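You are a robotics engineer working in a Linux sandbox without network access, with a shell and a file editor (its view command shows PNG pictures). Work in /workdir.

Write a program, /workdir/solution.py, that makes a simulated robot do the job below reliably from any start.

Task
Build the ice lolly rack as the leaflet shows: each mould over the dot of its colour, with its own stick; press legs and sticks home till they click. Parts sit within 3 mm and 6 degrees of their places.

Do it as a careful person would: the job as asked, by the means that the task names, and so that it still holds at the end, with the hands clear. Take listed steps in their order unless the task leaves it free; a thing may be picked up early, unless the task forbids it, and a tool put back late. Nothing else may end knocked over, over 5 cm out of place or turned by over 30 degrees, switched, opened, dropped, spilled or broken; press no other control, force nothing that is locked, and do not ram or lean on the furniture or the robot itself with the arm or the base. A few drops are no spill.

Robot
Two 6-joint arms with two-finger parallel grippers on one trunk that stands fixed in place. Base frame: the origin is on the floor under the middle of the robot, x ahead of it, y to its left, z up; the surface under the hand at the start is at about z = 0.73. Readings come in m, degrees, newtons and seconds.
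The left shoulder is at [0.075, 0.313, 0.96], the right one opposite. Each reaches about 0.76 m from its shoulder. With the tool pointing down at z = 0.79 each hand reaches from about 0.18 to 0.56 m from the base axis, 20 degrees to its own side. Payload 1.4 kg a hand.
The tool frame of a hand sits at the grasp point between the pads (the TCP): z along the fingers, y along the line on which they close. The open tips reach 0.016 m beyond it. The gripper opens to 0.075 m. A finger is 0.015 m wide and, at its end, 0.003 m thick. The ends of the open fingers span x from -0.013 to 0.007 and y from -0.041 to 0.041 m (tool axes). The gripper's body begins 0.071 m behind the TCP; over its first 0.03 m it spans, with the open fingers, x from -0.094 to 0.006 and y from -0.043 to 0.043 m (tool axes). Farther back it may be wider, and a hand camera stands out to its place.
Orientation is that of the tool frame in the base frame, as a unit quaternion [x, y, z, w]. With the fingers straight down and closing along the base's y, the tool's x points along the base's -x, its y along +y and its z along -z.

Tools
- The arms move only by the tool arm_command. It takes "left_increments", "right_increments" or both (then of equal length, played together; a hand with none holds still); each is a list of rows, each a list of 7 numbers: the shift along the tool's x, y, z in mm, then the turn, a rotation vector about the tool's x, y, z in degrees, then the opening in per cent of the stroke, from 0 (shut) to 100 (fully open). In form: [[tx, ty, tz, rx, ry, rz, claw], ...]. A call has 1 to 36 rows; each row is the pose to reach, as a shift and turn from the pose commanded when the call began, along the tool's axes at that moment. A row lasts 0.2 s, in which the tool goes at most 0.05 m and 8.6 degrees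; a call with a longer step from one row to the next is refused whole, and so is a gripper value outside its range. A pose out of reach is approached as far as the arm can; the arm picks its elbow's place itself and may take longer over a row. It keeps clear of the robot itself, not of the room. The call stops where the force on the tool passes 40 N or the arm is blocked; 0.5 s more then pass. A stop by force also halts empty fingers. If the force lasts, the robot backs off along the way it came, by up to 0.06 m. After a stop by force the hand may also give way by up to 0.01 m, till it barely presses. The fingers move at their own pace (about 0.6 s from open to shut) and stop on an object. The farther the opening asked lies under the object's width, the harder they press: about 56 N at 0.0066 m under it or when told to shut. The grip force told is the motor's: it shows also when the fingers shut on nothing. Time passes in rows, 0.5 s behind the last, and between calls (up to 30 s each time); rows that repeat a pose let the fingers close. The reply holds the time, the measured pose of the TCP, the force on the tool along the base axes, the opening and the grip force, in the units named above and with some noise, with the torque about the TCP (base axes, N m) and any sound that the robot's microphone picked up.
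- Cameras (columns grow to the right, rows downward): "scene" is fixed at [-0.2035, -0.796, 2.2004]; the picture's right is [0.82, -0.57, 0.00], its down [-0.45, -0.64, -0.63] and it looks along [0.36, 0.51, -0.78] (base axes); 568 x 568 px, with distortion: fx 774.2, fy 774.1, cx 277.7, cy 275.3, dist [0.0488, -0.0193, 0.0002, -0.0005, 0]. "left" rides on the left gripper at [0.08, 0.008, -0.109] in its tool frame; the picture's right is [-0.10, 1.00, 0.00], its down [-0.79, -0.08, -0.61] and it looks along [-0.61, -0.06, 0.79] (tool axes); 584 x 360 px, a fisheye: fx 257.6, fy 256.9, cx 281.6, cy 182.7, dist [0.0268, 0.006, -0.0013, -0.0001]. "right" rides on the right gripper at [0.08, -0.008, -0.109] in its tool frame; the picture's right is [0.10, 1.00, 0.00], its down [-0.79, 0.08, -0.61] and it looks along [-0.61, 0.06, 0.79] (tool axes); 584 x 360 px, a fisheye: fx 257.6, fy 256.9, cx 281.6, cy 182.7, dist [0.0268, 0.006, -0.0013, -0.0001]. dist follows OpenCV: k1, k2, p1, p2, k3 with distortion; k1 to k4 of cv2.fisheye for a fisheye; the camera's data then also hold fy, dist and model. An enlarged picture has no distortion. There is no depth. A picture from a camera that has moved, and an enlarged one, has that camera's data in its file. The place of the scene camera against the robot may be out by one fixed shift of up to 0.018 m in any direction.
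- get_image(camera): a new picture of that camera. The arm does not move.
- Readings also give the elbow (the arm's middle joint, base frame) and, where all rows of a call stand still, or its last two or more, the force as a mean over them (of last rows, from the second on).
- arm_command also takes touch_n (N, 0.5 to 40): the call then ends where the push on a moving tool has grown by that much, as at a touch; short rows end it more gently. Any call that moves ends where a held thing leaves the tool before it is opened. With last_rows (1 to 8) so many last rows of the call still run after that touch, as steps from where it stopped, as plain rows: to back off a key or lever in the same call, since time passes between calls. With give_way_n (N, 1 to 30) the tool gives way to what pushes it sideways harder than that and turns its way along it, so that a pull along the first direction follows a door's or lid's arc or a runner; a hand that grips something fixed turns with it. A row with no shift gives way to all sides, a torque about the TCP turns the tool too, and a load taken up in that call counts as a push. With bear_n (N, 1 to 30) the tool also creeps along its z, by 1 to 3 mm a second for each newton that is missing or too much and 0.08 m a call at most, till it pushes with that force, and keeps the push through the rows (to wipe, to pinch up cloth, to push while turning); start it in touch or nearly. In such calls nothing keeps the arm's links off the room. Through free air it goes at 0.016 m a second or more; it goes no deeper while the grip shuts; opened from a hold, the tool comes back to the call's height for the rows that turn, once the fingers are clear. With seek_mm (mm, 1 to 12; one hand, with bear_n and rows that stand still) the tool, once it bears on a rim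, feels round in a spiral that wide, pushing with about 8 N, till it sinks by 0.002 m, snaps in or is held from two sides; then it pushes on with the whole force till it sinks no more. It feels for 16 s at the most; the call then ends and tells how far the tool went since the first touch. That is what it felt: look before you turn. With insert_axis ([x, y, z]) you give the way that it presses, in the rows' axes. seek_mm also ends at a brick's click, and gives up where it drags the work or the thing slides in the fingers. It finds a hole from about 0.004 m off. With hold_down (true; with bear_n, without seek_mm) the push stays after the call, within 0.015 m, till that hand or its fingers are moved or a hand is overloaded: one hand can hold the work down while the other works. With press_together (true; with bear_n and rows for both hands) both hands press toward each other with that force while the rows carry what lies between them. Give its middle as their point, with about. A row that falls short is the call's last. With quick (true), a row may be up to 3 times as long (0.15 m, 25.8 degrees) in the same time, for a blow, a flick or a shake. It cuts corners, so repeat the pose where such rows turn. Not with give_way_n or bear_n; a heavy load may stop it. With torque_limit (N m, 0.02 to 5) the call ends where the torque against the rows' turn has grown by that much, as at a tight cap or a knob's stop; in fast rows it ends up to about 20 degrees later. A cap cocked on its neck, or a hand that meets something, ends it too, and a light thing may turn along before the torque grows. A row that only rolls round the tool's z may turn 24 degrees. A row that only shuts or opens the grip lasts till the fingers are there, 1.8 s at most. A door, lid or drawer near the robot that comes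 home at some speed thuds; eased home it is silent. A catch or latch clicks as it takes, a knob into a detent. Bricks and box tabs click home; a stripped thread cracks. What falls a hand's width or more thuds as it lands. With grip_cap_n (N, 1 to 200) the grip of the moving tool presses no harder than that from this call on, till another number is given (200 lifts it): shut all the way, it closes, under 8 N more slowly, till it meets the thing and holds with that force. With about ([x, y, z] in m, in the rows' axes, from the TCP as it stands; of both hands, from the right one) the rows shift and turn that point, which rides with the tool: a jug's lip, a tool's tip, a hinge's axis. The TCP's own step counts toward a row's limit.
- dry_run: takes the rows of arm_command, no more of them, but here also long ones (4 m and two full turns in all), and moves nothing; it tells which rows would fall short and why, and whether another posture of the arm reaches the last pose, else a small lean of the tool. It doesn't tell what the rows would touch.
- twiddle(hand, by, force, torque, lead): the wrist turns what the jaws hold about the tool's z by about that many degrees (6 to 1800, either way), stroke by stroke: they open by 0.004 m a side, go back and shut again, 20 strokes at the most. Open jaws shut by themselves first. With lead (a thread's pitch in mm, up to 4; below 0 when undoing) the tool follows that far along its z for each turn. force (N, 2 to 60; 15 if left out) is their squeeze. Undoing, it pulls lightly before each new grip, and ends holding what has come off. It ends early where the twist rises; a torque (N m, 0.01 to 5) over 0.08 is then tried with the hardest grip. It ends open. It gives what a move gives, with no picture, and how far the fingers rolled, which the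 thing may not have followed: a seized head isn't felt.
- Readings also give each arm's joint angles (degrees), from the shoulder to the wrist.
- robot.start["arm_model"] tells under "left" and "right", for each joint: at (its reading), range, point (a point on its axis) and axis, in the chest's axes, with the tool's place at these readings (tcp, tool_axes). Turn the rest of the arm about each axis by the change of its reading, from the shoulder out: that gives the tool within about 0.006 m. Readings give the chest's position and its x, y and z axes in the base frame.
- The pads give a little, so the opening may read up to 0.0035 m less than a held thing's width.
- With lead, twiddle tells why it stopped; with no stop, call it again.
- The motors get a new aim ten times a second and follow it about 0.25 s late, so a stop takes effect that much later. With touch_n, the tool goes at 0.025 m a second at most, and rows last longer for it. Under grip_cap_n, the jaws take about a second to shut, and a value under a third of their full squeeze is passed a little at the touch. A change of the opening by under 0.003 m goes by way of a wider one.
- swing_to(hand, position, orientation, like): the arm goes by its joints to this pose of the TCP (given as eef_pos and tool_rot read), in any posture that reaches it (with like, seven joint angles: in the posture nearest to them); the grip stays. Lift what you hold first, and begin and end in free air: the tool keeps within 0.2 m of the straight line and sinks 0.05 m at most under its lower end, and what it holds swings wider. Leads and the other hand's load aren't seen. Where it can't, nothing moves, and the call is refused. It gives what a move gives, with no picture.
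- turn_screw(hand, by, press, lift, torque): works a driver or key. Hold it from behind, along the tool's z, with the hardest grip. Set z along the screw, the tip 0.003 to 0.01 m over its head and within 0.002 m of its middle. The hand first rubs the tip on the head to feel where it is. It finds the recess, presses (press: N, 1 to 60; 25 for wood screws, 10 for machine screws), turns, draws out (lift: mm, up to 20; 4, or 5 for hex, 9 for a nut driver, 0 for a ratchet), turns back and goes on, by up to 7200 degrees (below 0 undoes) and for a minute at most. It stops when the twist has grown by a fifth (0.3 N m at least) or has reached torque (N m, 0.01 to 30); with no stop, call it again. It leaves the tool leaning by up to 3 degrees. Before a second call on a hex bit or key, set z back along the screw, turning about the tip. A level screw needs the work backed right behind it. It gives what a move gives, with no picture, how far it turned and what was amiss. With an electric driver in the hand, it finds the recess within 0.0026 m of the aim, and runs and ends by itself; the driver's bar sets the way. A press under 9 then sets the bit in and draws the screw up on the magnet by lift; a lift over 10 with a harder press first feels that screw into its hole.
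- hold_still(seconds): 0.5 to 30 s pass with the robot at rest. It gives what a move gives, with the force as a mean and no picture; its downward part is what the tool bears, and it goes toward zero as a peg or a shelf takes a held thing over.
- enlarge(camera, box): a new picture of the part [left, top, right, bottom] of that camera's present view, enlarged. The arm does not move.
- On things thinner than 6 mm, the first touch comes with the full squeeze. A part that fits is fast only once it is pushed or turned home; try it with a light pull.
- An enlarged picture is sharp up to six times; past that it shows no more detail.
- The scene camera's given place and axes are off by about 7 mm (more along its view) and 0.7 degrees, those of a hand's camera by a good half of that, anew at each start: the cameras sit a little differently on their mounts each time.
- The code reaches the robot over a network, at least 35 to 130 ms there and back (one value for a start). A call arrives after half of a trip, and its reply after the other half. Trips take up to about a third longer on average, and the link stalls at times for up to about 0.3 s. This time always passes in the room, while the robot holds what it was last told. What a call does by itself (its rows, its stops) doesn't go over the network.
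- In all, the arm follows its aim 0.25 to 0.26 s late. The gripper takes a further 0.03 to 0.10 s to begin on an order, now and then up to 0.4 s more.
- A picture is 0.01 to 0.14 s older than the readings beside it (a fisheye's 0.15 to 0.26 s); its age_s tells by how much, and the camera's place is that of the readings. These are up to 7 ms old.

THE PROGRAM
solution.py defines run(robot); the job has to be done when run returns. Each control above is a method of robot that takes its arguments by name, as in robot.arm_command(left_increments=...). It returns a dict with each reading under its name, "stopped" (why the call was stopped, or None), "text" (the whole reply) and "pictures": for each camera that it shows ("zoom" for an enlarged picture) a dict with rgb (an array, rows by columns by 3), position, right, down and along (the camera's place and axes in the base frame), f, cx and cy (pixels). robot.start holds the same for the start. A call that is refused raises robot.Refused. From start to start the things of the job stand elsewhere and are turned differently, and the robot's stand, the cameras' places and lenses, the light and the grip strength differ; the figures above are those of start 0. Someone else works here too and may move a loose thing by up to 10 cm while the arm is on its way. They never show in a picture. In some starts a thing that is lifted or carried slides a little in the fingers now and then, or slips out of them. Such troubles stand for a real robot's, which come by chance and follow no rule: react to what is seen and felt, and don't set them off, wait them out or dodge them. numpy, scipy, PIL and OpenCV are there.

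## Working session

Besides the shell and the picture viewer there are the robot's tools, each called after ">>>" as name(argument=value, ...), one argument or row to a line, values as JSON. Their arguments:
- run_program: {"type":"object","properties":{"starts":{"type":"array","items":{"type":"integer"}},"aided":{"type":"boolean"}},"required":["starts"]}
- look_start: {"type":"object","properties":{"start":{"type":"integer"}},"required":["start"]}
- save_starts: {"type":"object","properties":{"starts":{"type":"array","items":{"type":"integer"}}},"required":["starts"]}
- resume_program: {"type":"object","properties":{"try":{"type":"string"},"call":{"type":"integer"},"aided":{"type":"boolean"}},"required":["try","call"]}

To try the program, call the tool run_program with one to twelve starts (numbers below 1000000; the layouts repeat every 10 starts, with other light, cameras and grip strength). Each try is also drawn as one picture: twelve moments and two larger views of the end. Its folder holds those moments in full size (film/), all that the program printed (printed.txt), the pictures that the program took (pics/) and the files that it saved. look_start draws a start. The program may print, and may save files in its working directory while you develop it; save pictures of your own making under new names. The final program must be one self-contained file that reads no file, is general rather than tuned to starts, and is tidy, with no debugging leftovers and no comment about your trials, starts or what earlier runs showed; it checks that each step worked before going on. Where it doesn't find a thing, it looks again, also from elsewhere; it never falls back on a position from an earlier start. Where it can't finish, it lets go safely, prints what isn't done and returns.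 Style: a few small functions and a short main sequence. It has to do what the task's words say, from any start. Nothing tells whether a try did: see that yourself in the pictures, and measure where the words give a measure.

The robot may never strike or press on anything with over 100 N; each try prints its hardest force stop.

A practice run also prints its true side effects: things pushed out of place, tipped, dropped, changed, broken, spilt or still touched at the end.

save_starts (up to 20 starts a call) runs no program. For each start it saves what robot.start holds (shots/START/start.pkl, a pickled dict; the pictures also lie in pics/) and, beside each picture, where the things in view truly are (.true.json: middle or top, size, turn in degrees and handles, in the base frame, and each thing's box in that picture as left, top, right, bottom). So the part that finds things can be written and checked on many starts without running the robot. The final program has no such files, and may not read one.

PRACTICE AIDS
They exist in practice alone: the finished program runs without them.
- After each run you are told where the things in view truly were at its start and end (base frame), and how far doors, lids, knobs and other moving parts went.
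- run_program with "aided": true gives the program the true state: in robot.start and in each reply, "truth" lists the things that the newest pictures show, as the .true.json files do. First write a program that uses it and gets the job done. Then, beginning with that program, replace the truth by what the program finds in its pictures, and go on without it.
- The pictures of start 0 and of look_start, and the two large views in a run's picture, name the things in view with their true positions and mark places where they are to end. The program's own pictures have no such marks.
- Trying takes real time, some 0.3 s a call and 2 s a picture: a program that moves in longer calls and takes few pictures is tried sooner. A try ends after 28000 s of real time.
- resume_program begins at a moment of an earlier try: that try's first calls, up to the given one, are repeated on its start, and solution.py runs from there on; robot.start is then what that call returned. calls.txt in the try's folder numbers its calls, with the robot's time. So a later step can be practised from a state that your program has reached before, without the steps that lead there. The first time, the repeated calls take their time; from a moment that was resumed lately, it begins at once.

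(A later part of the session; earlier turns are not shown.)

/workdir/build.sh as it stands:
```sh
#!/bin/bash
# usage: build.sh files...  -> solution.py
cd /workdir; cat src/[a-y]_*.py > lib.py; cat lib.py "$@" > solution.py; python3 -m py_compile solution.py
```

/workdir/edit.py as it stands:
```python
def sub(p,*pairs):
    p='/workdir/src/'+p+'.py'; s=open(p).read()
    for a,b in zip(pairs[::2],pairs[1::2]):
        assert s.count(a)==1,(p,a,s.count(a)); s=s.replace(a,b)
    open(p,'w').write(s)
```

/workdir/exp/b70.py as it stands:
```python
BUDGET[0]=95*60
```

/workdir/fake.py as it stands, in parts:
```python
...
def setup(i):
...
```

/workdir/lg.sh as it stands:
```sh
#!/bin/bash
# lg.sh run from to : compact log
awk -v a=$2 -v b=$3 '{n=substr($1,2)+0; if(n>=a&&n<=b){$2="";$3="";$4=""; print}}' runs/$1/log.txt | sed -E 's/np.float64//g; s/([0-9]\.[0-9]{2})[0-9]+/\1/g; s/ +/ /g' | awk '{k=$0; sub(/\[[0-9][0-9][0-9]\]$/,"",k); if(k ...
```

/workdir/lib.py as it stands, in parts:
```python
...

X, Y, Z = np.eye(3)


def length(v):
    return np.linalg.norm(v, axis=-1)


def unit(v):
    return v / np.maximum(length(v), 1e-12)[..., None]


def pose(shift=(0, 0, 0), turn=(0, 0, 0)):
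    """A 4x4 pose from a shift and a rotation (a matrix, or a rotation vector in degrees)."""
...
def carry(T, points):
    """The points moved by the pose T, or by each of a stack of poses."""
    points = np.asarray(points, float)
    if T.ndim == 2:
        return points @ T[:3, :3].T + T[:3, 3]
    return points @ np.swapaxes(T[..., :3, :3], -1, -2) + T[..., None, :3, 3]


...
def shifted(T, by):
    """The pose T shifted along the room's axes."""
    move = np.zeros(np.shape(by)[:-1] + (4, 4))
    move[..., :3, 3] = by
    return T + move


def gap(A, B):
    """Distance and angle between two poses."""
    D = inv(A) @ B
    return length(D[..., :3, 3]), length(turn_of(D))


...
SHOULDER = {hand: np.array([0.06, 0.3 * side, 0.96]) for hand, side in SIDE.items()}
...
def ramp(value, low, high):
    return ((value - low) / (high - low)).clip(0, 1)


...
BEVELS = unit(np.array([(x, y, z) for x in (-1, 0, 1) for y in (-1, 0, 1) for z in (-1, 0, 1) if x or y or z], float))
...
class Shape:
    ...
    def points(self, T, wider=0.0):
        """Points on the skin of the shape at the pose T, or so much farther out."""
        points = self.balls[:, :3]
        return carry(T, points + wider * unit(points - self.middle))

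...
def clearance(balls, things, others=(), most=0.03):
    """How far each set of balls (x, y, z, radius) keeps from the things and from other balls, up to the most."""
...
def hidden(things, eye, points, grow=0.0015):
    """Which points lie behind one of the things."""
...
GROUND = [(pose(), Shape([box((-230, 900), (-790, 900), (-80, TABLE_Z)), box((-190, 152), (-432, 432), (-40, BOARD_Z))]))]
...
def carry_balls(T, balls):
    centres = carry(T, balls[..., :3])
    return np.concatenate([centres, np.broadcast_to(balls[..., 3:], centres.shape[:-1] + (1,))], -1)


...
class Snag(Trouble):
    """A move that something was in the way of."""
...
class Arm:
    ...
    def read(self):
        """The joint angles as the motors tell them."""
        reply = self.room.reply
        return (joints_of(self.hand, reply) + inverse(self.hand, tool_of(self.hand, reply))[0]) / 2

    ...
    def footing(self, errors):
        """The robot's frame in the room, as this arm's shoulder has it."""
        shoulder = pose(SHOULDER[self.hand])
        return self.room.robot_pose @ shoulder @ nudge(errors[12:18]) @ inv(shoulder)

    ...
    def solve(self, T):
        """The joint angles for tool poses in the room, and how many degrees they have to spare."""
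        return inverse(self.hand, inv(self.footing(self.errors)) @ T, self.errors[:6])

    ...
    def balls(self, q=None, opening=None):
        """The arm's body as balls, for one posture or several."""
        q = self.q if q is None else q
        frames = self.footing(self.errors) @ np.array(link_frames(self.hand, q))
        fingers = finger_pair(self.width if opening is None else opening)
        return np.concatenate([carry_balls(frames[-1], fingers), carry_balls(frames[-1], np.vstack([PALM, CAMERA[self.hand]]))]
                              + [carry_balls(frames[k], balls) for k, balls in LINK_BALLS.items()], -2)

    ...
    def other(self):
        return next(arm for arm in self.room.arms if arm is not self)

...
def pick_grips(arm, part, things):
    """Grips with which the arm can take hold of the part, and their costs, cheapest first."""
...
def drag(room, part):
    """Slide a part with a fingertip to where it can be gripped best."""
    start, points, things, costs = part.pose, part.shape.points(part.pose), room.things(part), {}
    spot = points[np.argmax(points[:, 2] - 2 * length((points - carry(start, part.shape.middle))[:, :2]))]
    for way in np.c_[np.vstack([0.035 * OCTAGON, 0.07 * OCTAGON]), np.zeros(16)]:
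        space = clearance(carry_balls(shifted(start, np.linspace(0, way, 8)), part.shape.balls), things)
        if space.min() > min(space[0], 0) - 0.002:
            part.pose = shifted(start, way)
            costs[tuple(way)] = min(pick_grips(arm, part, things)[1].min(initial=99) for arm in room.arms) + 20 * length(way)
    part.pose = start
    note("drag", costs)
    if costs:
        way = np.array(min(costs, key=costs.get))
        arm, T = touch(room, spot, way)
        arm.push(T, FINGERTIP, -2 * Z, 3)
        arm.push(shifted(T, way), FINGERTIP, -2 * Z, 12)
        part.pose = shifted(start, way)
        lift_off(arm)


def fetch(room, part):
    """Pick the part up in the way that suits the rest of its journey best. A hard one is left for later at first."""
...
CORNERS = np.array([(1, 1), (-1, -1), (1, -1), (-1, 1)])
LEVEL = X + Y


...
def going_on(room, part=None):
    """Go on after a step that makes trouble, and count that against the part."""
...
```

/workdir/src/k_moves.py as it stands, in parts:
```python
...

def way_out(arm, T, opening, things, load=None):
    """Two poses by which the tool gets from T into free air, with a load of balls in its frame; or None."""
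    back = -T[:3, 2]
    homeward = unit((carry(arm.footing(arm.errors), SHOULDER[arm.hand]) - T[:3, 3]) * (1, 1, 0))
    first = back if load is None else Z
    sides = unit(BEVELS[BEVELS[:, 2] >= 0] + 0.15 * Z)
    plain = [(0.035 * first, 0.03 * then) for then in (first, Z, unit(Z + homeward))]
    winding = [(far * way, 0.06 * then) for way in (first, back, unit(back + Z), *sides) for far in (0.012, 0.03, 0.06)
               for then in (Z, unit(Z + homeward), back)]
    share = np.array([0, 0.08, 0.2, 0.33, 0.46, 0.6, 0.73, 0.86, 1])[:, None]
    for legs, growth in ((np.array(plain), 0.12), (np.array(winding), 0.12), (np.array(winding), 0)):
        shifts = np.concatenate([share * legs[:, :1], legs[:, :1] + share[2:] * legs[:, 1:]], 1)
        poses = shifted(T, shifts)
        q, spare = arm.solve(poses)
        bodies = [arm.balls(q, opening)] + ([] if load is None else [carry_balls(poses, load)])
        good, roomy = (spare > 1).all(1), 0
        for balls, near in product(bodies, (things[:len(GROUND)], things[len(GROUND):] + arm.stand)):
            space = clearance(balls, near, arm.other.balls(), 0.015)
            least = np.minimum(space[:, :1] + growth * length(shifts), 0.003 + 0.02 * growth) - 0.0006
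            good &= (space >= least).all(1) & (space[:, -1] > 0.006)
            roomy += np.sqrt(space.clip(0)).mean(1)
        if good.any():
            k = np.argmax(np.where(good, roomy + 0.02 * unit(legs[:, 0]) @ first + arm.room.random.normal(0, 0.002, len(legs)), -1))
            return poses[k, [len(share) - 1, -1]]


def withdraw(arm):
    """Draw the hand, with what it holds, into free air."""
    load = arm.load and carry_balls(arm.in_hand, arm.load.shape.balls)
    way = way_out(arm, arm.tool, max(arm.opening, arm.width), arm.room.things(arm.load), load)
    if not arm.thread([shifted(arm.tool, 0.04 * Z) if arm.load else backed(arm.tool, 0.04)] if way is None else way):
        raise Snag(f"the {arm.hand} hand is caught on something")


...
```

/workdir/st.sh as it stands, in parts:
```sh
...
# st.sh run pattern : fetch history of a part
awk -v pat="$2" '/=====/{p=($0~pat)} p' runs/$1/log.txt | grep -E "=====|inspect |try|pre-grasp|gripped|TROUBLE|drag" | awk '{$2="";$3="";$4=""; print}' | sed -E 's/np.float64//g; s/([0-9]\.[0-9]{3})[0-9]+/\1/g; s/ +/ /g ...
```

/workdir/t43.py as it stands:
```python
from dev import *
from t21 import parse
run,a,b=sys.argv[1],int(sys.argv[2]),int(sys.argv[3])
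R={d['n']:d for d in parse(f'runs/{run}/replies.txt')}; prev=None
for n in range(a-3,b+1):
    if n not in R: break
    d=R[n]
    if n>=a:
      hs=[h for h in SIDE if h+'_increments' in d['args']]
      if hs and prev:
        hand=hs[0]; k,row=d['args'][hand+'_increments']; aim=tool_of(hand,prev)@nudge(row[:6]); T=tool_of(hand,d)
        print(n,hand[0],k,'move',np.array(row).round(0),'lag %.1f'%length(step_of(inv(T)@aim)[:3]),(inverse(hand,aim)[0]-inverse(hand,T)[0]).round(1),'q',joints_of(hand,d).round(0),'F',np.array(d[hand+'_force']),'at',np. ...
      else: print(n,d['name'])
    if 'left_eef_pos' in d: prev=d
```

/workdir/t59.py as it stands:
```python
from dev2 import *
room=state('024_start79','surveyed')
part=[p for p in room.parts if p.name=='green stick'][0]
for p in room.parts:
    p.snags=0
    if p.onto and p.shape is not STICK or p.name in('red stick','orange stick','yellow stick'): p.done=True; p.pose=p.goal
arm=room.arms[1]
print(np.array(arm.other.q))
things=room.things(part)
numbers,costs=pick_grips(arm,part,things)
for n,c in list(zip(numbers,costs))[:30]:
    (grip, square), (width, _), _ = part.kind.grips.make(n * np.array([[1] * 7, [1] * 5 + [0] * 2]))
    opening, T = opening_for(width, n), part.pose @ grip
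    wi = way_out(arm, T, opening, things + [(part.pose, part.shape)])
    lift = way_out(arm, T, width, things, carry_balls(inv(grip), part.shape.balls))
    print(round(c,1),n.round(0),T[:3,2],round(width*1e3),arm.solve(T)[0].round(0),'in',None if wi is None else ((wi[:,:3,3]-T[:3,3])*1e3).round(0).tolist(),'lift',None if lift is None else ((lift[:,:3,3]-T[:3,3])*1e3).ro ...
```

```bash
cd /workdir; for r in runs/02*; do grep -H -A4 " drag " $r/log.txt 2>/dev/null | cut -c1-110 | sed -E 's/np.float64//g' | grep -v " try " ; done | head -50; for f in runs/02[1-4]*/log.txt; do awk -v f=$f '/ drag /{d=1} /=====/{n=$6" "$7; if(d){want=prev; d=0}; prev=n} /inspect /{if(want!="" && n==want){print f, n, $0; want=""}}' $f | cut -c1-150; done
```

```text
runs/023_start51/log.txt:#651 t1114 r1983 c128 drag {((0.035), (0.0), (0.0)): np
runs/023_start51/log.txt-#651 t1114 r1983 c128 TROUBLE no finger reaches the spot to press on 
runs/023_start51/log.txt-#651 t1114 r1983 c128 ===== blue mould 2 
runs/023_start51/log.txt-#659 t1147 r2019 c129 inspect 0.7358 [ 1.43  1.2   1.45 -0.15  0.31  0.5 ] [099]
runs/023_start51/log.txt-#659 t1147 r2020 c130 inspect wider 0.02 0.7398 [100]
--
runs/023_start51/log.txt:#659 t1147 r2035 c144 drag {((0.035), (0.0), (0.0)): np
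runs/023_start51/log.txt-#659 t1147 r2035 c144 TROUBLE no finger reaches the spot to press on 
runs/023_start51/log.txt-#659 t1147 r2035 c144 ===== blue mould 3 
runs/023_start51/log.txt-#668 t1176 r2069 c145 inspect 0.8121 [-0.8  -0.82 -1.09  0.07 -0.02  0.33] [101]
--
runs/023_start51/log.txt:#1248 t2197 r3768 c249 drag {((0.035), (0.0), (0.0)): n
runs/023_start51/log.txt-#1261 t2237 r3822 c249 TROUBLE neither hand can get at the orange stick 
runs/023_start51/log.txt-#1264 t2242 r3828 c249 ===== red stick 3 
runs/023_start51/log.txt-#1270 t2252 r3842 c250 inspect 0.9058 [ 0.07  1.26 -0.61  0.14  0.12 -0.33] [224]
--
runs/023_start51/log.txt:#1282 t2275 r3891 c270 drag {((0.035), (0.0), (0.0)): n
runs/023_start51/log.txt-#1295 t2314 r3948 c271 TROUBLE neither hand can get at the orange stick 
runs/023_start51/log.txt-#1295 t2314 r3948 c271 ===== red stick 4 
runs/023_start51/log.txt-#1303 t2328 r3964 c271 inspect 0.9567 [ 0.26 -0.9  -0.02 -0.03 -0.09  1.11] [228]
--
runs/023_start51/log.txt:#1389 t2464 r4225 c298 drag {((0.035), (0.0), (0.0)): n
runs/023_start51/log.txt-#1399 t2501 r4264 c298 TROUBLE neither hand can get at the orange stick 
runs/023_start51/log.txt-#1399 t2501 r4264 c298 ===== orange stick 5 
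runs/023_start51/log.txt-#1405 t2509 r4276 c298 inspect 0.2216 [ 7.36 -0.49 -4.94 -4.07 -0.92 -1.64] [246]
runs/023_start51/log.txt-#1405 t2509 r4276 c299 inspect wider 0.02 0.8678 [247]
runs/023_start58/log.txt:#636 t1095 r2073 c172 drag {((0.035), (0.0), (0.0)): np
runs/023_start58/log.txt-#648 t1135 r2115 c172 TROUBLE neither hand can get at the orange mould 
runs/023_start58/log.txt-#650 t1138 r2119 c172 ===== orange mould 2 
runs/023_start58/log.txt-#657 t1149 r2136 c173 inspect 0 [0. 0. 0. 0. 0. 0.] [114]
runs/023_start58/log.txt-#657 t1149 r2137 c174 inspect wider 0.02 0.7443 [115]
runs/023_start58/log.txt:#657 t1149 r2152 c188 drag {((0.035), (0.0), (0.0)): np
runs/023_start58/log.txt-#669 t1187 r2193 c188 TROUBLE neither hand can get at the orange mould 
runs/023_start58/log.txt-#671 t1190 r2197 c188 ===== orange mould 3 
runs/023_start58/log.txt-#678 t1200 r2211 c188 inspect 0 [ 0.  0.  0. -0. -0.  0.] [116]
runs/023_start58/log.txt-#678 t1200 r2212 c189 inspect wider 0.02 0.7757 [117]
runs/024_start71/log.txt:#1157 t1936 r3650 c227 drag {((0.035), (0.0), (0.0)): n
runs/024_start71/log.txt-#1157 t1936 r3650 c227 TROUBLE no finger reaches the spot to press on 
runs/024_start71/log.txt-#1157 t1936 r3650 c227 ===== blue stick 1 
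runs/024_start71/log.txt-#1164 t1960 r3685 c227 inspect 0.8898 [10.39 -2.81  5.    0.21  2.42  0.6 ] [185]
--
runs/024_start71/log.txt:#1266 t2130 r4109 c257 drag {((0.035), (0.0), (0.0)): n
runs/024_start71/log.txt-#1266 t2130 r4109 c257 TROUBLE no finger reaches the spot to press on 
runs/024_start71/log.txt-#1266 t2130 r4109 c257 ===== orange stick 3 
runs/024_start71/log.txt-#1273 t2155 r4139 c258 inspect 0.6442 [ 0.2  -1.11  0.03 -0.17 -0.03  0.45] [208]
runs/024_start71/log.txt-#1273 t2155 r4140 c258 inspect wider 0.02 0.6442 [209]
--
runs/024_start71/log.txt:#1307 t2212 r4254 c275 drag {((0.035), (0.0), (0.0)): n
runs/024_start71/log.txt-#1320 t2246 r4306 c275 TROUBLE neither hand can get at the orange stick 
runs/024_start71/log.txt-#1320 t2246 r4306 c275 ===== orange stick 5 
runs/023_start51/log.txt blue mould #659 t1147 r2019 c129 inspect 0.7358 [ 1.43  1.2   1.45 -0.15  0.31  0.5 ] [099]
runs/023_start51/log.txt blue mould #668 t1176 r2069 c145 inspect 0.8121 [-0.8  -0.82 -1.09  0.07 -0.02  0.33] [101]
runs/023_start51/log.txt orange stick #1282 t2275 r3873 c253 inspect 0.1216 [-1.61  1.39 -0.13 -1.19  2.7  -3.5 ] [226]
runs/023_start51/log.txt orange stick #1389 t2464 r4207 c280 inspect 0.1236 [ 3.13 -4.97 -0.45  3.62 -2.2  -1.86] [244]
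runs/023_start51/log.txt orange stick #1405 t2509 r4276 c298 inspect 0.2216 [ 7.36 -0.49 -4.94 -4.07 -0.92 -1.64] [246]
runs/023_start58/log.txt orange mould #657 t1149 r2136 c173 inspect 0 [0. 0. 0. 0. 0. 0.] [114]
runs/023_start58/log.txt orange mould #678 t1200 r2211 c188 inspect 0 [ 0.  0.  0. -0. -0.  0.] [116]
runs/024_start71/log.txt orange stick #1266 t2130 r4092 c244 inspect 0.7433 [ 0.33  0.13 -0.   -0.06 -0.03 -0.8 ] [206]
runs/024_start71/log.txt orange stick #1273 t2155 r4139 c258 inspect 0.6442 [ 0.2  -1.11  0.03 -0.17 -0.03  0.45] [208]
runs/024_start71/log.txt orange stick #1326 t2255 r4325 c276 inspect 0.3211 [ 0.42 -0.05 -2.81 -0.11  2.39 -1.07] [214]
runs/024_start78/log.txt orange mould #715 t1291 r2290 c176 inspect 0 [ 0.  0. -0. -0.  0.  0.] [113]
runs/024_start78/log.txt orange mould #739 t1345 r2353 c193 inspect 0 [ 0.  0.  0. -0.  0. -0.] [115]
```

```bash
cd /workdir; cat > t60.py <<'E'
import json,sys,re,numpy as np
for run,name in (('023_start51','orange'),('023_start58','orange'),('024_start71','orange'),('024_start78','orange')):
    last={}
    drags=[]
    for l in open(f'runs/{run}/log.txt'):
        if ' drag ' in l:
            d=eval(l.split(' drag ',1)[1]); w=min(d,key=d.get); drags.append((int(l.split()[0][1:]),(np.array(w)*1e3).round(0).tolist(),round(float(d[w]),1)))
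    print(run,drags)
    for l in open(f'runs/{run}/truth.jsonl'):
        n,T=json.loads(l)
        for t in (T if isinstance(T,list) else sum([v for v in T.values() if isinstance(v,list)],[])):
            nm=t.get('name') or t.get('kind')
            if name in nm:
                p=np.array(t.get('middle') or t.get('top'))
                if nm not in last or np.linalg.norm(p-last[nm])>.003: print('  ',n,nm,p); last[nm]=p
E
python3 t60.py 2>&1 | head -70
```

```text
023_start51 [(651, [35.0, 0.0, 0.0], 2.7), (659, [35.0, 0.0, 0.0], 2.7), (1248, [-0.0, -35.0, 0.0], 2.4), (1282, [-0.0, -35.0, 0.0], 2.0), (1389, [-0.0, -35.0, 0.0], 1.9)]
023_start58 [(636, [-0.0, -35.0, 0.0], 2.5), (657, [-0.0, -35.0, 0.0], 2.8)]
024_start71 [(1157, [-0.0, -70.0, 0.0], 2.1), (1266, [-0.0, -70.0, 0.0], 2.2), (1307, [-0.0, -35.0, 0.0], 3.3)]
024_start78 [(691, [-0.0, -35.0, 0.0], 2.6), (715, [-25.0, -25.0, 0.0], 3.0)]
```

```bash
cd /workdir; head -c 900 runs/024_start78/truth.jsonl; echo; wc -l runs/024_start78/truth.jsonl; python3 t43.py 024_start78 691 706 | cut -c1-190; ./lg.sh 024_start78 685 800 140 | grep -v " try " | head -40
```

```text
[5, [{"name": "drip pan", "centre": [0.423, -0.466, 0.752], "size": [0.24, 0.056, 0.023], "yaw": -70.0, "tilt": 0, "foot_top_z": [0.741, 0.764]}, {"name": "rack plate", "centre": [0.38, -0.06, 0.756], "size": [0.298, 0.056, 0.006], "yaw": -90.0, "tilt": 0, "foot_top_z": [0.753, 0.759]}, {"name": "lolly mould", "centre": [0.68, 0.236, 0.77], "size": [0.03, 0.048, 0.08], "yaw": -38.0, "tilt": 0, "foot_top_z": [0.73, 0.81]}, {"name": "lolly mould", "centre": [0.74, 0.398, 0.743], "size": [0.03, 0.048, 0.08], "yaw": 14.0, "tilt": 85, "foot_top_z": [0.724, 0.761]}, {"name": "lolly mould", "centre": [0.38, 0.139, 0.781], "size": [0.03, 0.048, 0.08],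 "yaw": -120.0, "tilt": 0, "foot_top_z": [0.741, 0.821]}, {"name": "lolly mould", "centre": [0.466, 0.336, 0.781], "size": [0.03, 0.048, 0.08], "yaw": -112.0, "tilt": 0, "foot_top_z": [0.741, 0.821]}, {"name": "lolly mould", "centre": [0.532, 0.256,
235 runs/024_start78/truth.jsonl
691 enlarge
692 l 3 move [0. 0. 0. 0. 0. 0. 4.] lag 3.7 [-0.   0.3 -1.4  1.  -0.  -0.1] q [ -7.  76.  37.  24. -66. -99.] F [ 1.5 -0.9 -0.5] at [0.72 0.36 0.85] 
693 l 18 move [-93.  -3.  91.  33.  25. 100.   4.] lag 5.6 [ 0.   0.7 -0.5  0.4  0.4  0.2] q [ 11.  61.  51.  14. -17.  21.] F [0.6 0.  1.1] at [0.7  0.48 0.89] 
694 l 12 move [  16. -118.   32.   22.  -19.   66.    4.] lag 1.4 [-0.  -0.  -0.  -0.2  0.1  0.1] q [ 6. 67. 59.  6.  6. 85.] F [-2.4  1.   0.9] at [0.73 0.4  0.8 ] 
695 l 4 move [  2. -13.  12.   0.  -0.   0.   4.] lag 0.8 [-0.1  0.1 -0.1 -0.3 -0.4 -0. ] q [ 6. 69. 58.  5.  7. 86.] F [-12.3  -1.7   2.4] at [0.73 0.4  0.78] 
696 l 4 move [  1. -13.  13.  -0.   0.   0.   4.] lag 2.1 [ 0.   0.2 -0.2  0.3 -0.   0. ] q [ 6. 72. 58.  2.  7. 85.] F [-0.7 -0.6  0.9] at [0.73 0.4  0.77] 
697 l 2 move [ 1. -2.  1.  0.  0. -0.  4.] lag 0.9 [ 0.1 -0.2  0.5 -0.5  0.2 -0. ] q [ 6. 72. 57.  3.  7. 86.] F [-1.7 -0.4 -0.1] at [0.73 0.4  0.77] 
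698 l 2 move [-0.  1. -1. -0. -0. -0.  4.] lag 1.0 [ 0.1 -0.1  0.1  0.1 -0.  -0.2] q [ 6. 72. 58.  3.  7. 86.] F [ 9.7  2.5 -2.7] at [0.73 0.39 0.77] 
699 l 4 move [ 2. -5.  4.  0.  0. -0.  4.] lag 4.8 [-0.   0.5 -0.3  0.4 -0.  -0.1] q [ 6. 72. 58.  2.  7. 86.] F [-2.6 -0.5  1.6] at [0.73 0.4  0.76] 
700 l 4 move [  2. -25.   4.   4.   0.  -1.   4.] lag 24.3 [-0.1  0.7  0.7  2.3  0.  -0.6] q [ 6. 72. 58.  2.  7. 86.] F [-0.3 -0.6  2.3] at [0.73 0.4  0.76] 
701 l 13 move [-34.  -6.   1.  -0.   0.   0.   4.] lag 15.9 [-0.9 -0.6  0.8  0.1  1.8  0. ] q [ 4. 72. 59.  1.  2. 83.] F [2.6 1.  1.7] at [0.73 0.38 0.76] 
702 l 5 move [14. 25. -7. -4.  2.  0.  4.] lag 27.1 [ 0.8 -0.5 -1.  -1.9 -1.7  0.9] q [ 4. 72. 59. -0.  2. 83.] F [ 1.9  0.1 -0.2] at [0.73 0.38 0.76] 
703 l 4 move [ -2.  21. -15.  -1.   0.  -0.   4.] lag 14.7 [ 0.1 -1.2  0.5 -1.1 -0.2  0.1] q [ 4. 70. 60.  2.  2. 83.] F [ 1.4  0.5 -2.2] at [0.73 0.38 0.78] 
704 l 2 move [-2.  7. -4. -0. -0.  0.  4.] lag 2.2 [-0.1  0.2 -0.  -0.1 -0.1 -0.2] q [ 4. 69. 60.  2.  2. 84.] F [ 1.9  0.9 -1.1] at [0.73 0.38 0.79] 
705 l 2 move [-0. -2.  1.  0.  0. -0.  4.] lag 1.9 [-0.   0.2 -0.  -0.  -0.1 -0.2] q [ 4. 69. 60.  2.  2. 84.] F [ 1.4  0.1 -0.7] at [0.73 0.38 0.79] 
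706 l 2 move [-0. -2.  1.  0.  0. -0.  4.] lag 1.4 [ 0.1  0.2 -0.2 -0.1 -0.   0.1] q [ 3. 69. 60.  2.  2. 83.] F [-1.8  0.8  0.4] at [0.73 0.38 0.78] 
#691 inspect 0.72 [-0.47 0.62 -0.85 0.2 0.28 -0.75] [111]
#691 inspect wider 0.02 0.74 [112]
#691 drag {((0.03), (0.0), (0.0)): (5.37), ((0.02), (0.02), (0.0)): (17.17), ((-0.03), (4.28e-18), (0.0)): (16.34), ((-0.02), (-0.02), (0.0)
#707 TROUBLE neither hand can get at the orange mould
#709 ===== orange mould 2
#715 inspect 0 [ 0. 0. -0. -0. 0. 0.] [113]
#715 inspect wider 0.02 0.83 [114]
#715 drag {((0.03), (0.0), (0.0)): (14.30), ((0.02), (0.02), (0.0)): (17.16), ((-0.03), (4.28e-18), (0.0)): (15.93), ((-0.02), (-0.02), (0.0
#732 TROUBLE neither hand can get at the orange mould
#732 ===== orange mould 3
#739 inspect 0 [ 0. 0. 0. -0. 0. -0.] [115]
#739 inspect wider 0.02 0.76 [116]
#743 pre-grasp 0.73 [ 0.25 0.16 0.79 -0.45 -0.28 0.03] [117]
#751 gripped [-0.88 0.89 -0.14 -0.32 -0.21 -0.07] 0.04 0.04
#759 own left 52.93 pass ((3.04), (0.02), array([ 4.41, -0. , 21.03, -173.14, -0. , 49.2 ]), array([-89.54, -62.52, 149.33, 81.29, -59.34, 3
#764 watch 0.30 11.55 [-0.96 -0.05 8.63 -0.19 10.05 0.39] 0.04 [118]
#767 watch 0.27 2.19 [-8.62 -0.99 17.43 -2.75 66.66 -6.85] 0.04 [119]
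#770 watch 0.89 0.71 [ 23.8 -9.48 19.89 -92.49 24.71 132.95] 0.04 [120]
#770 own left 55.25 pass ((3.04), (0.02), array([ 4.41, -0. , 21.03, -173.14, -0. , 49.2 ]), array([-106.74, 33.91, 102.93, 28.66, -99.74, 1
#774 watch 0.97 1.64 [0.02 0.11 0.87 1.09 0.15 0.41] 0.04 [121]
#777 watch 0.86 1.00 [ 0.77 0.14 -0.44 0.23 0.24 0.22] 0.04 [122]
#780 pre-grasp 0.93 [-0.61 -1.56 -0.32 -0.14 0.66 -0.38] [123]
#783 gripped [0.27 0.09 0.23 0.13 0.01 0.02] 0.02 0.02
#787 own right 0.39 pass None
#792 watch 1 1.56 [0.15 0.68 0.55 0.58 0.08 0.27] 0.02 [124]
#796 watch 0.86 1.01 [ 0.86 0.83 1.38 0.39 0.63 -0.32] 0.02 [125]
#796 onto 0.61 [-4.2 -0.16 -0.06 -0.01 -0.01 0.33] [-1. 0.87 1.07 -0.54] [126]
#796 in hand [ 0.85 1.13 1.24 0.2 0.72 -0.54]
#800 entered [ 2.4 0.7 57.6] h57.6 [ 0.3 -0.7 -0. ] [-0.5, 0.6, 0.4] m0
```

```bash
cd /workdir; python3 - <<'E'
s=open('src/k_moves.py').read()
a=s.index("def way_out("); b=s.index("def withdraw(")
new='''def ways_out(arm, T, first, turning):
    """Sets of ways in two legs from the tool pose T, the plain ones first, each with how fast its room is to grow."""
    back, homeward = -T[:3, 2], unit((carry(arm.footing(arm.errors), SHOULDER[arm.hand]) - T[:3, 3]) * (1, 1, 0))
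    sides = unit(BEVELS[BEVELS[:, 2] >= 0] + 0.15 * Z)
    plain = [(0.035 * first, 0.03 * then) for then in (first, Z, unit(Z + homeward))]
    winding = [(far * way, 0.06 * then) for way in (first, back, unit(back + Z), *sides) for far in (0.012, 0.03, 0.06)
               for then in (Z, unit(Z + homeward), back)]
    share = np.array([0, 0.08, 0.2, 0.33, 0.46, 0.6, 0.73, 0.86, 1])[:, None]
    for legs, turn, growth in [(plain, 0, 0.12), (winding, 0, 0.12)] + turning * [(6 * winding, 1, 0.12)] + [(winding, 0, 0)]:
        legs, progress = np.array(legs), np.r_[share, np.ones_like(share[2:])]
        poses = shifted(T, np.concatenate([share * legs[:, :1], legs[:, :1] + share[2:] * legs[:, 1:]], 1))
        turns = turn * progress * arm.room.random.normal(0, (0.2, 0.2, 0.6), (len(legs), 1, 3))
        poses[..., :3, :3] = Rotation.from_rotvec(turns.reshape(-1, 3)).as_matrix().reshape(len(legs), -1, 3, 3) @ T[:3, :3]
        yield poses, growth


def way_out(arm, T, opening, things, load=None):
    """Two poses by which the tool gets from T into free air, with a load of balls in its frame; or None."""
    first = -T[:3, 2] if load is None else Z
    bodies = [] if load is None else [lambda poses: carry_balls(poses, load)]
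    bodies.append(lambda poses: arm.balls(arm.solve(poses)[0], opening))
    for ways, growth in ways_out(arm, T, first, load is not None):
        ways = ways[(arm.solve(ways)[1] > 1).all(1)]
        merit = 0.02 * unit(ways[:, 1, :3, 3] - T[:3, 3]) @ first - gap(T, ways[:, -1])[1] / 1000
        for body, near in product(bodies, (things[:len(GROUND)], things[len(GROUND):] + arm.stand)):
            if len(ways):
                space = clearance(body(ways), near, arm.other.balls(), 0.015)
                least = np.minimum(space[:, :1] + growth * length(ways[..., :3, 3] - T[:3, 3]), 0.003 + 0.02 * growth) - 0.0006
                good = (space >= least).all(1) & (space[:, -1] > 0.006)
                ways, merit = ways[good], (merit + np.sqrt(space.clip(0)).mean(1))[good]
        if len(ways):
            return ways[np.argmax(merit + arm.room.random.normal(0, 0.002, len(ways))), [8, -1]]


'''
open('src/k_moves.py','w').write(s[:a]+new+s[b:])
E
./build.sh exp/devlog.py exp/b70.py; time OMP_NUM_THREADS=1 python3 t59.py | cut -c1-200 | head -16
```

```text
[ 54.51 -20.05 100.08  80.04  -0.41  -0.39]
1.3 [  1.   0.  -3. -53. 290.  -1.  -8.] [-0.09 -0.   -1.  ] 10 [-11.  62.  60.  64.   1.  -9.] in [[3.0, 0.0, 35.0], [6.0, 0.0, 65.0]] lift [[42.0, -42.0, 9.0], [42.0, -42.0, 69.0]]
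1.4 [  1.   0.   3.  19. 237.  -2.  -0.] [ 0.73 -0.1  -0.67] 20 [-15.  26. 153. -45.  -5.  -6.] in [[-26.0, 4.0, 24.0], [-26.0, 4.0, 54.0]] lift [[-32.0, -32.0, 40.0], [-76.0, -26.0, 80.0]]
1.7 [  1.   0.  -3. -47. 293.  -0.  -8.] [-0.15 -0.   -0.99] 10 [-10.  66.  55.  69.   2. -10.] in [[8.0, 0.0, 9.0], [8.0, 0.0, 69.0]] lift [[42.0, -42.0, 9.0], [42.0, -42.0, 69.0]]
1.8 [  1.   0. -13. -43. 296.   7. -10.] [-0.21 -0.12 -0.97] 10 [-7. 70. 50. 73.  9. -9.] in [[8.0, 0.0, 9.0], [8.0, 0.0, 69.0]] lift None
1.8 [  1.   0. -13. -43. 296.   3. -12.] [-0.21 -0.04 -0.98] 10 [ -9.  71.  49.  74.   5. -11.] in None lift None
1.8 [  1.   0.  -6. -46. 297.  10.  -5.] [-0.24 -0.17 -0.96] 10 [-7. 72. 46. 76. 12. -3.] in None lift [[38.0, 0.0, 46.0], [38.0, 0.0, 106.0]]
1.9 [  1.   0.   4.  29. 249.  -5.  -3.] [ 0.58 -0.03 -0.81] 20 [-15.  23. 143. -20.  -7. -10.] in [[-20.0, 1.0, 29.0], [-38.0, 2.0, 53.0]] lift [[-32.0, 32.0, 40.0], [-32.0, 32.0, 100.0]]
1.9 [  1.   0.  -2. -49. 297.  -6. -10.] [-0.19  0.11 -0.97] 10 [-12.  72.  42.  79.  -4. -13.] in None lift None
2.0 [  1.   0.   4.  28. 248.  -4.  -6.] [ 0.59 -0.04 -0.8 ] 20 [-15.  23. 145. -22.  -6. -12.] in [[-21.0, 1.0, 28.0], [-21.0, 1.0, 58.0]] lift [[-38.0, 0.0, 46.0], [-74.0, 2.0, 95.0]]
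2.0 [  1.   0.   3.  17. 231.   0.  -3.] [ 0.79 -0.15 -0.59] 20 [-13.  30. 157. -59.  -2.  -7.] in [[-9.0, 2.0, 7.0], [-9.0, 2.0, 67.0]] lift [[-19.0, 0.0, 23.0], [-67.0, 9.0, 59.0]]
2.1 [  1.   0.   4.  30. 246.  -3.  -1.] [ 0.62 -0.06 -0.78] 20 [-15.  23. 147. -26.  -5.  -7.] in [[-22.0, 2.0, 27.0], [-40.0, 4.0, 51.0]] lift [[-37.0, 4.0, 47.0], [-78.0, 13.0, 89.0]]
2.7 [  1.   0.  -6. -59. 276.  -2.  -5.] [ 0.15 -0.01 -0.99] 10 [-11.  49.  83.  41.  -1.  -8.] in [[38.0, 0.0, 46.0], [38.0, 0.0, 106.0]] lift [[32.0, 32.0, 40.0], [32.0, 32.0, 100.0]]
4.1 [  1.   0.   3.   7. 233. -14.   2.] [ 0.78  0.1  -0.61] 46 [-23.  29. 150. -46. -23.  -9.] in [[-27.0, -4.0, 21.0], [-27.0, -4.0, 51.0]] lift [[-47.0, -6.0, 37.0], [-88.0, 3.0, 79.0]]
4.2 [  1.   0.   6.   4. 230. -16.   6.] [ 0.82  0.14 -0.56] 46 [-25.  31. 151. -51. -27.  -7.] in [[-29.0, -5.0, 20.0], [-29.0, -5.0, 50.0]] lift [[-42.0, 42.0, 9.0], [-83.0, 52.0, 51.0]]
4.7 [  1.   0.  10.   4. 227.  -0.  -7.] [ 0.83 -0.14 -0.54] 46 [-13.  31. 158. -65.  -2. -11.] in None lift [[-50.0, 8.0, 32.0], [-91.0, 18.0, 75.0]]
real	0m15.115s
user	0m14.442s
sys	0m0.646s
```

```bash
cd /workdir; export OMP_NUM_THREADS=1; (python3 fake.py 1 5 2 > v/fa.txt 2>&1 &); timeout 560 python3 fake.py 9 8 6 > v/fb.txt 2>&1; sleep 20; grep -h "END\|TROUBLE\|LAYOUT\|Error\|!!!" v/fa.txt v/fb.txt | cut -c1-150
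```

```text
LAYOUT 1
#333 t513 c31 TROUBLE neither hand can get at the blue mould
#492 t753 c49 TROUBLE neither hand can get at the orange stick
END 1 [] calls 797 pics 137 t 1253 cpu 82
LAYOUT 5
END 5 [] calls 733 pics 129 t 1110 cpu 66
LAYOUT 2
#575 t873 c43 TROUBLE neither hand can get at the green stick
END 2 [] calls 756 pics 134 t 1162 cpu 61
LAYOUT 9
END 9 [] calls 755 pics 136 t 1126 cpu 75
LAYOUT 8
#221 t336 c23 TROUBLE neither hand can get at the orange mould
END 8 [] calls 792 pics 136 t 1213 cpu 86
LAYOUT 6
END 6 [] calls 769 pics 135 t 1185 cpu 77
```

```bash
cd /workdir; cat > e1.py <<'E'
from edit import sub
sub('k_moves',
"""    spot = points[np.argmax(points[:, 2] - 2 * length((points - carry(start, part.shape.middle))[:, :2]))]
""","""    middle, raising = carry(start, part.shape.middle), np.linspace(0, 0.07 * Z, 8)
    spot = points[np.argmax(points[:, 2] - 2 * length((points - middle) * LEVEL) - hidden(things, middle + Z, points, 0.008))]
""",
"""            costs[tuple(way)] = min(pick_grips(arm, part, things)[1].min(initial=99) for arm in room.arms) + 20 * length(way)
""","""            overhead = clearance(carry_balls(shifted(part.pose, raising), part.shape.balls), things[len(GROUND):]).min()
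            grip = min(pick_grips(arm, part, things)[1].min(initial=99) for arm in room.arms)
            costs[tuple(way)] = grip + 20 * length(way) + 3 * ramp(overhead, 0.02, 0)
""")
sub('l_place',"LEVEL = X + Y\n","")
sub('a_geom',"X, Y, Z = np.eye(3)\n","X, Y, Z = np.eye(3)\nLEVEL = X + Y\n")
sub('k_moves',"- T[:3, 3]) * (1, 1, 0))","- T[:3, 3]) * LEVEL)")
E
PYTHONPATH=. python3 e1.py && ./build.sh exp/devlog.py exp/b70.py && cat > t61.py <<'E'
import fake
from fake import *
for i,name in ((9,'green stick'),(3,'orange mould'),(8,'orange mould')):
    room=setup(i); part=[p for p in room.parts if p.name==name][0]
    for p in room.parts[:5]: p.done=True; p.pose=p.goal
    part.snags=2; part.failures=2; before=part.pose
    with going_on(room,part): fetch(room,part)
    print(i,name,(part.pose[:3,3]-before[:3,3])*1e3, part.snags,part.failures)
    with going_on(room,part): raise Snag('test')
E
OMP_NUM_THREADS=1 python3 t61.py | cut -c1-150; cp -r src old/src_025; df -h /workdir | tail -1; du -sh runs
```

```text
#1 t0 c19 drag {(np.float64(0.035), np.float64(0.0), np.float64(0.0)): np.float64(4.484882868421811), (np.float64(0.024748737341529166), np.float64(0.
no finger reaches the spot to press on.
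#1 t0 c19 TROUBLE no finger reaches the spot to press on
9 green stick [0. 0. 0.] 0 3
test.
#1 t0 c19 TROUBLE test
#13 t22 c19 find rack 0.95
#1 t0 c38 drag {(np.float64(0.035), np.float64(0.0), np.float64(0.0)): np.float64(5.473627143486654), (np.float64(0.024748737341529166), np.float64(0.
neither hand can get at the orange mould.
#11 t22 c38 TROUBLE neither hand can get at the orange mould
3 orange mould [-24.75  24.75   0.  ] 0 3
test.
#11 t22 c38 TROUBLE test
#20 t33 c39 find rack 0.95
#1 t0 c52 drag {(np.float64(0.035), np.float64(0.0), np.float64(0.0)): np.float64(2.7925789724005137), (np.float64(0.024748737341529166), np.float64(0
neither hand can get at the orange mould.
#13 t26 c52 TROUBLE neither hand can get at the orange mould
8 orange mould [-24.75 -24.75   0.  ] 0 3
test.
#15 t29 c52 TROUBLE test
#24 t40 c53 find rack 0.95
/dev/vda        252G  5.1G   77G   7% /
3.7G	runs
```

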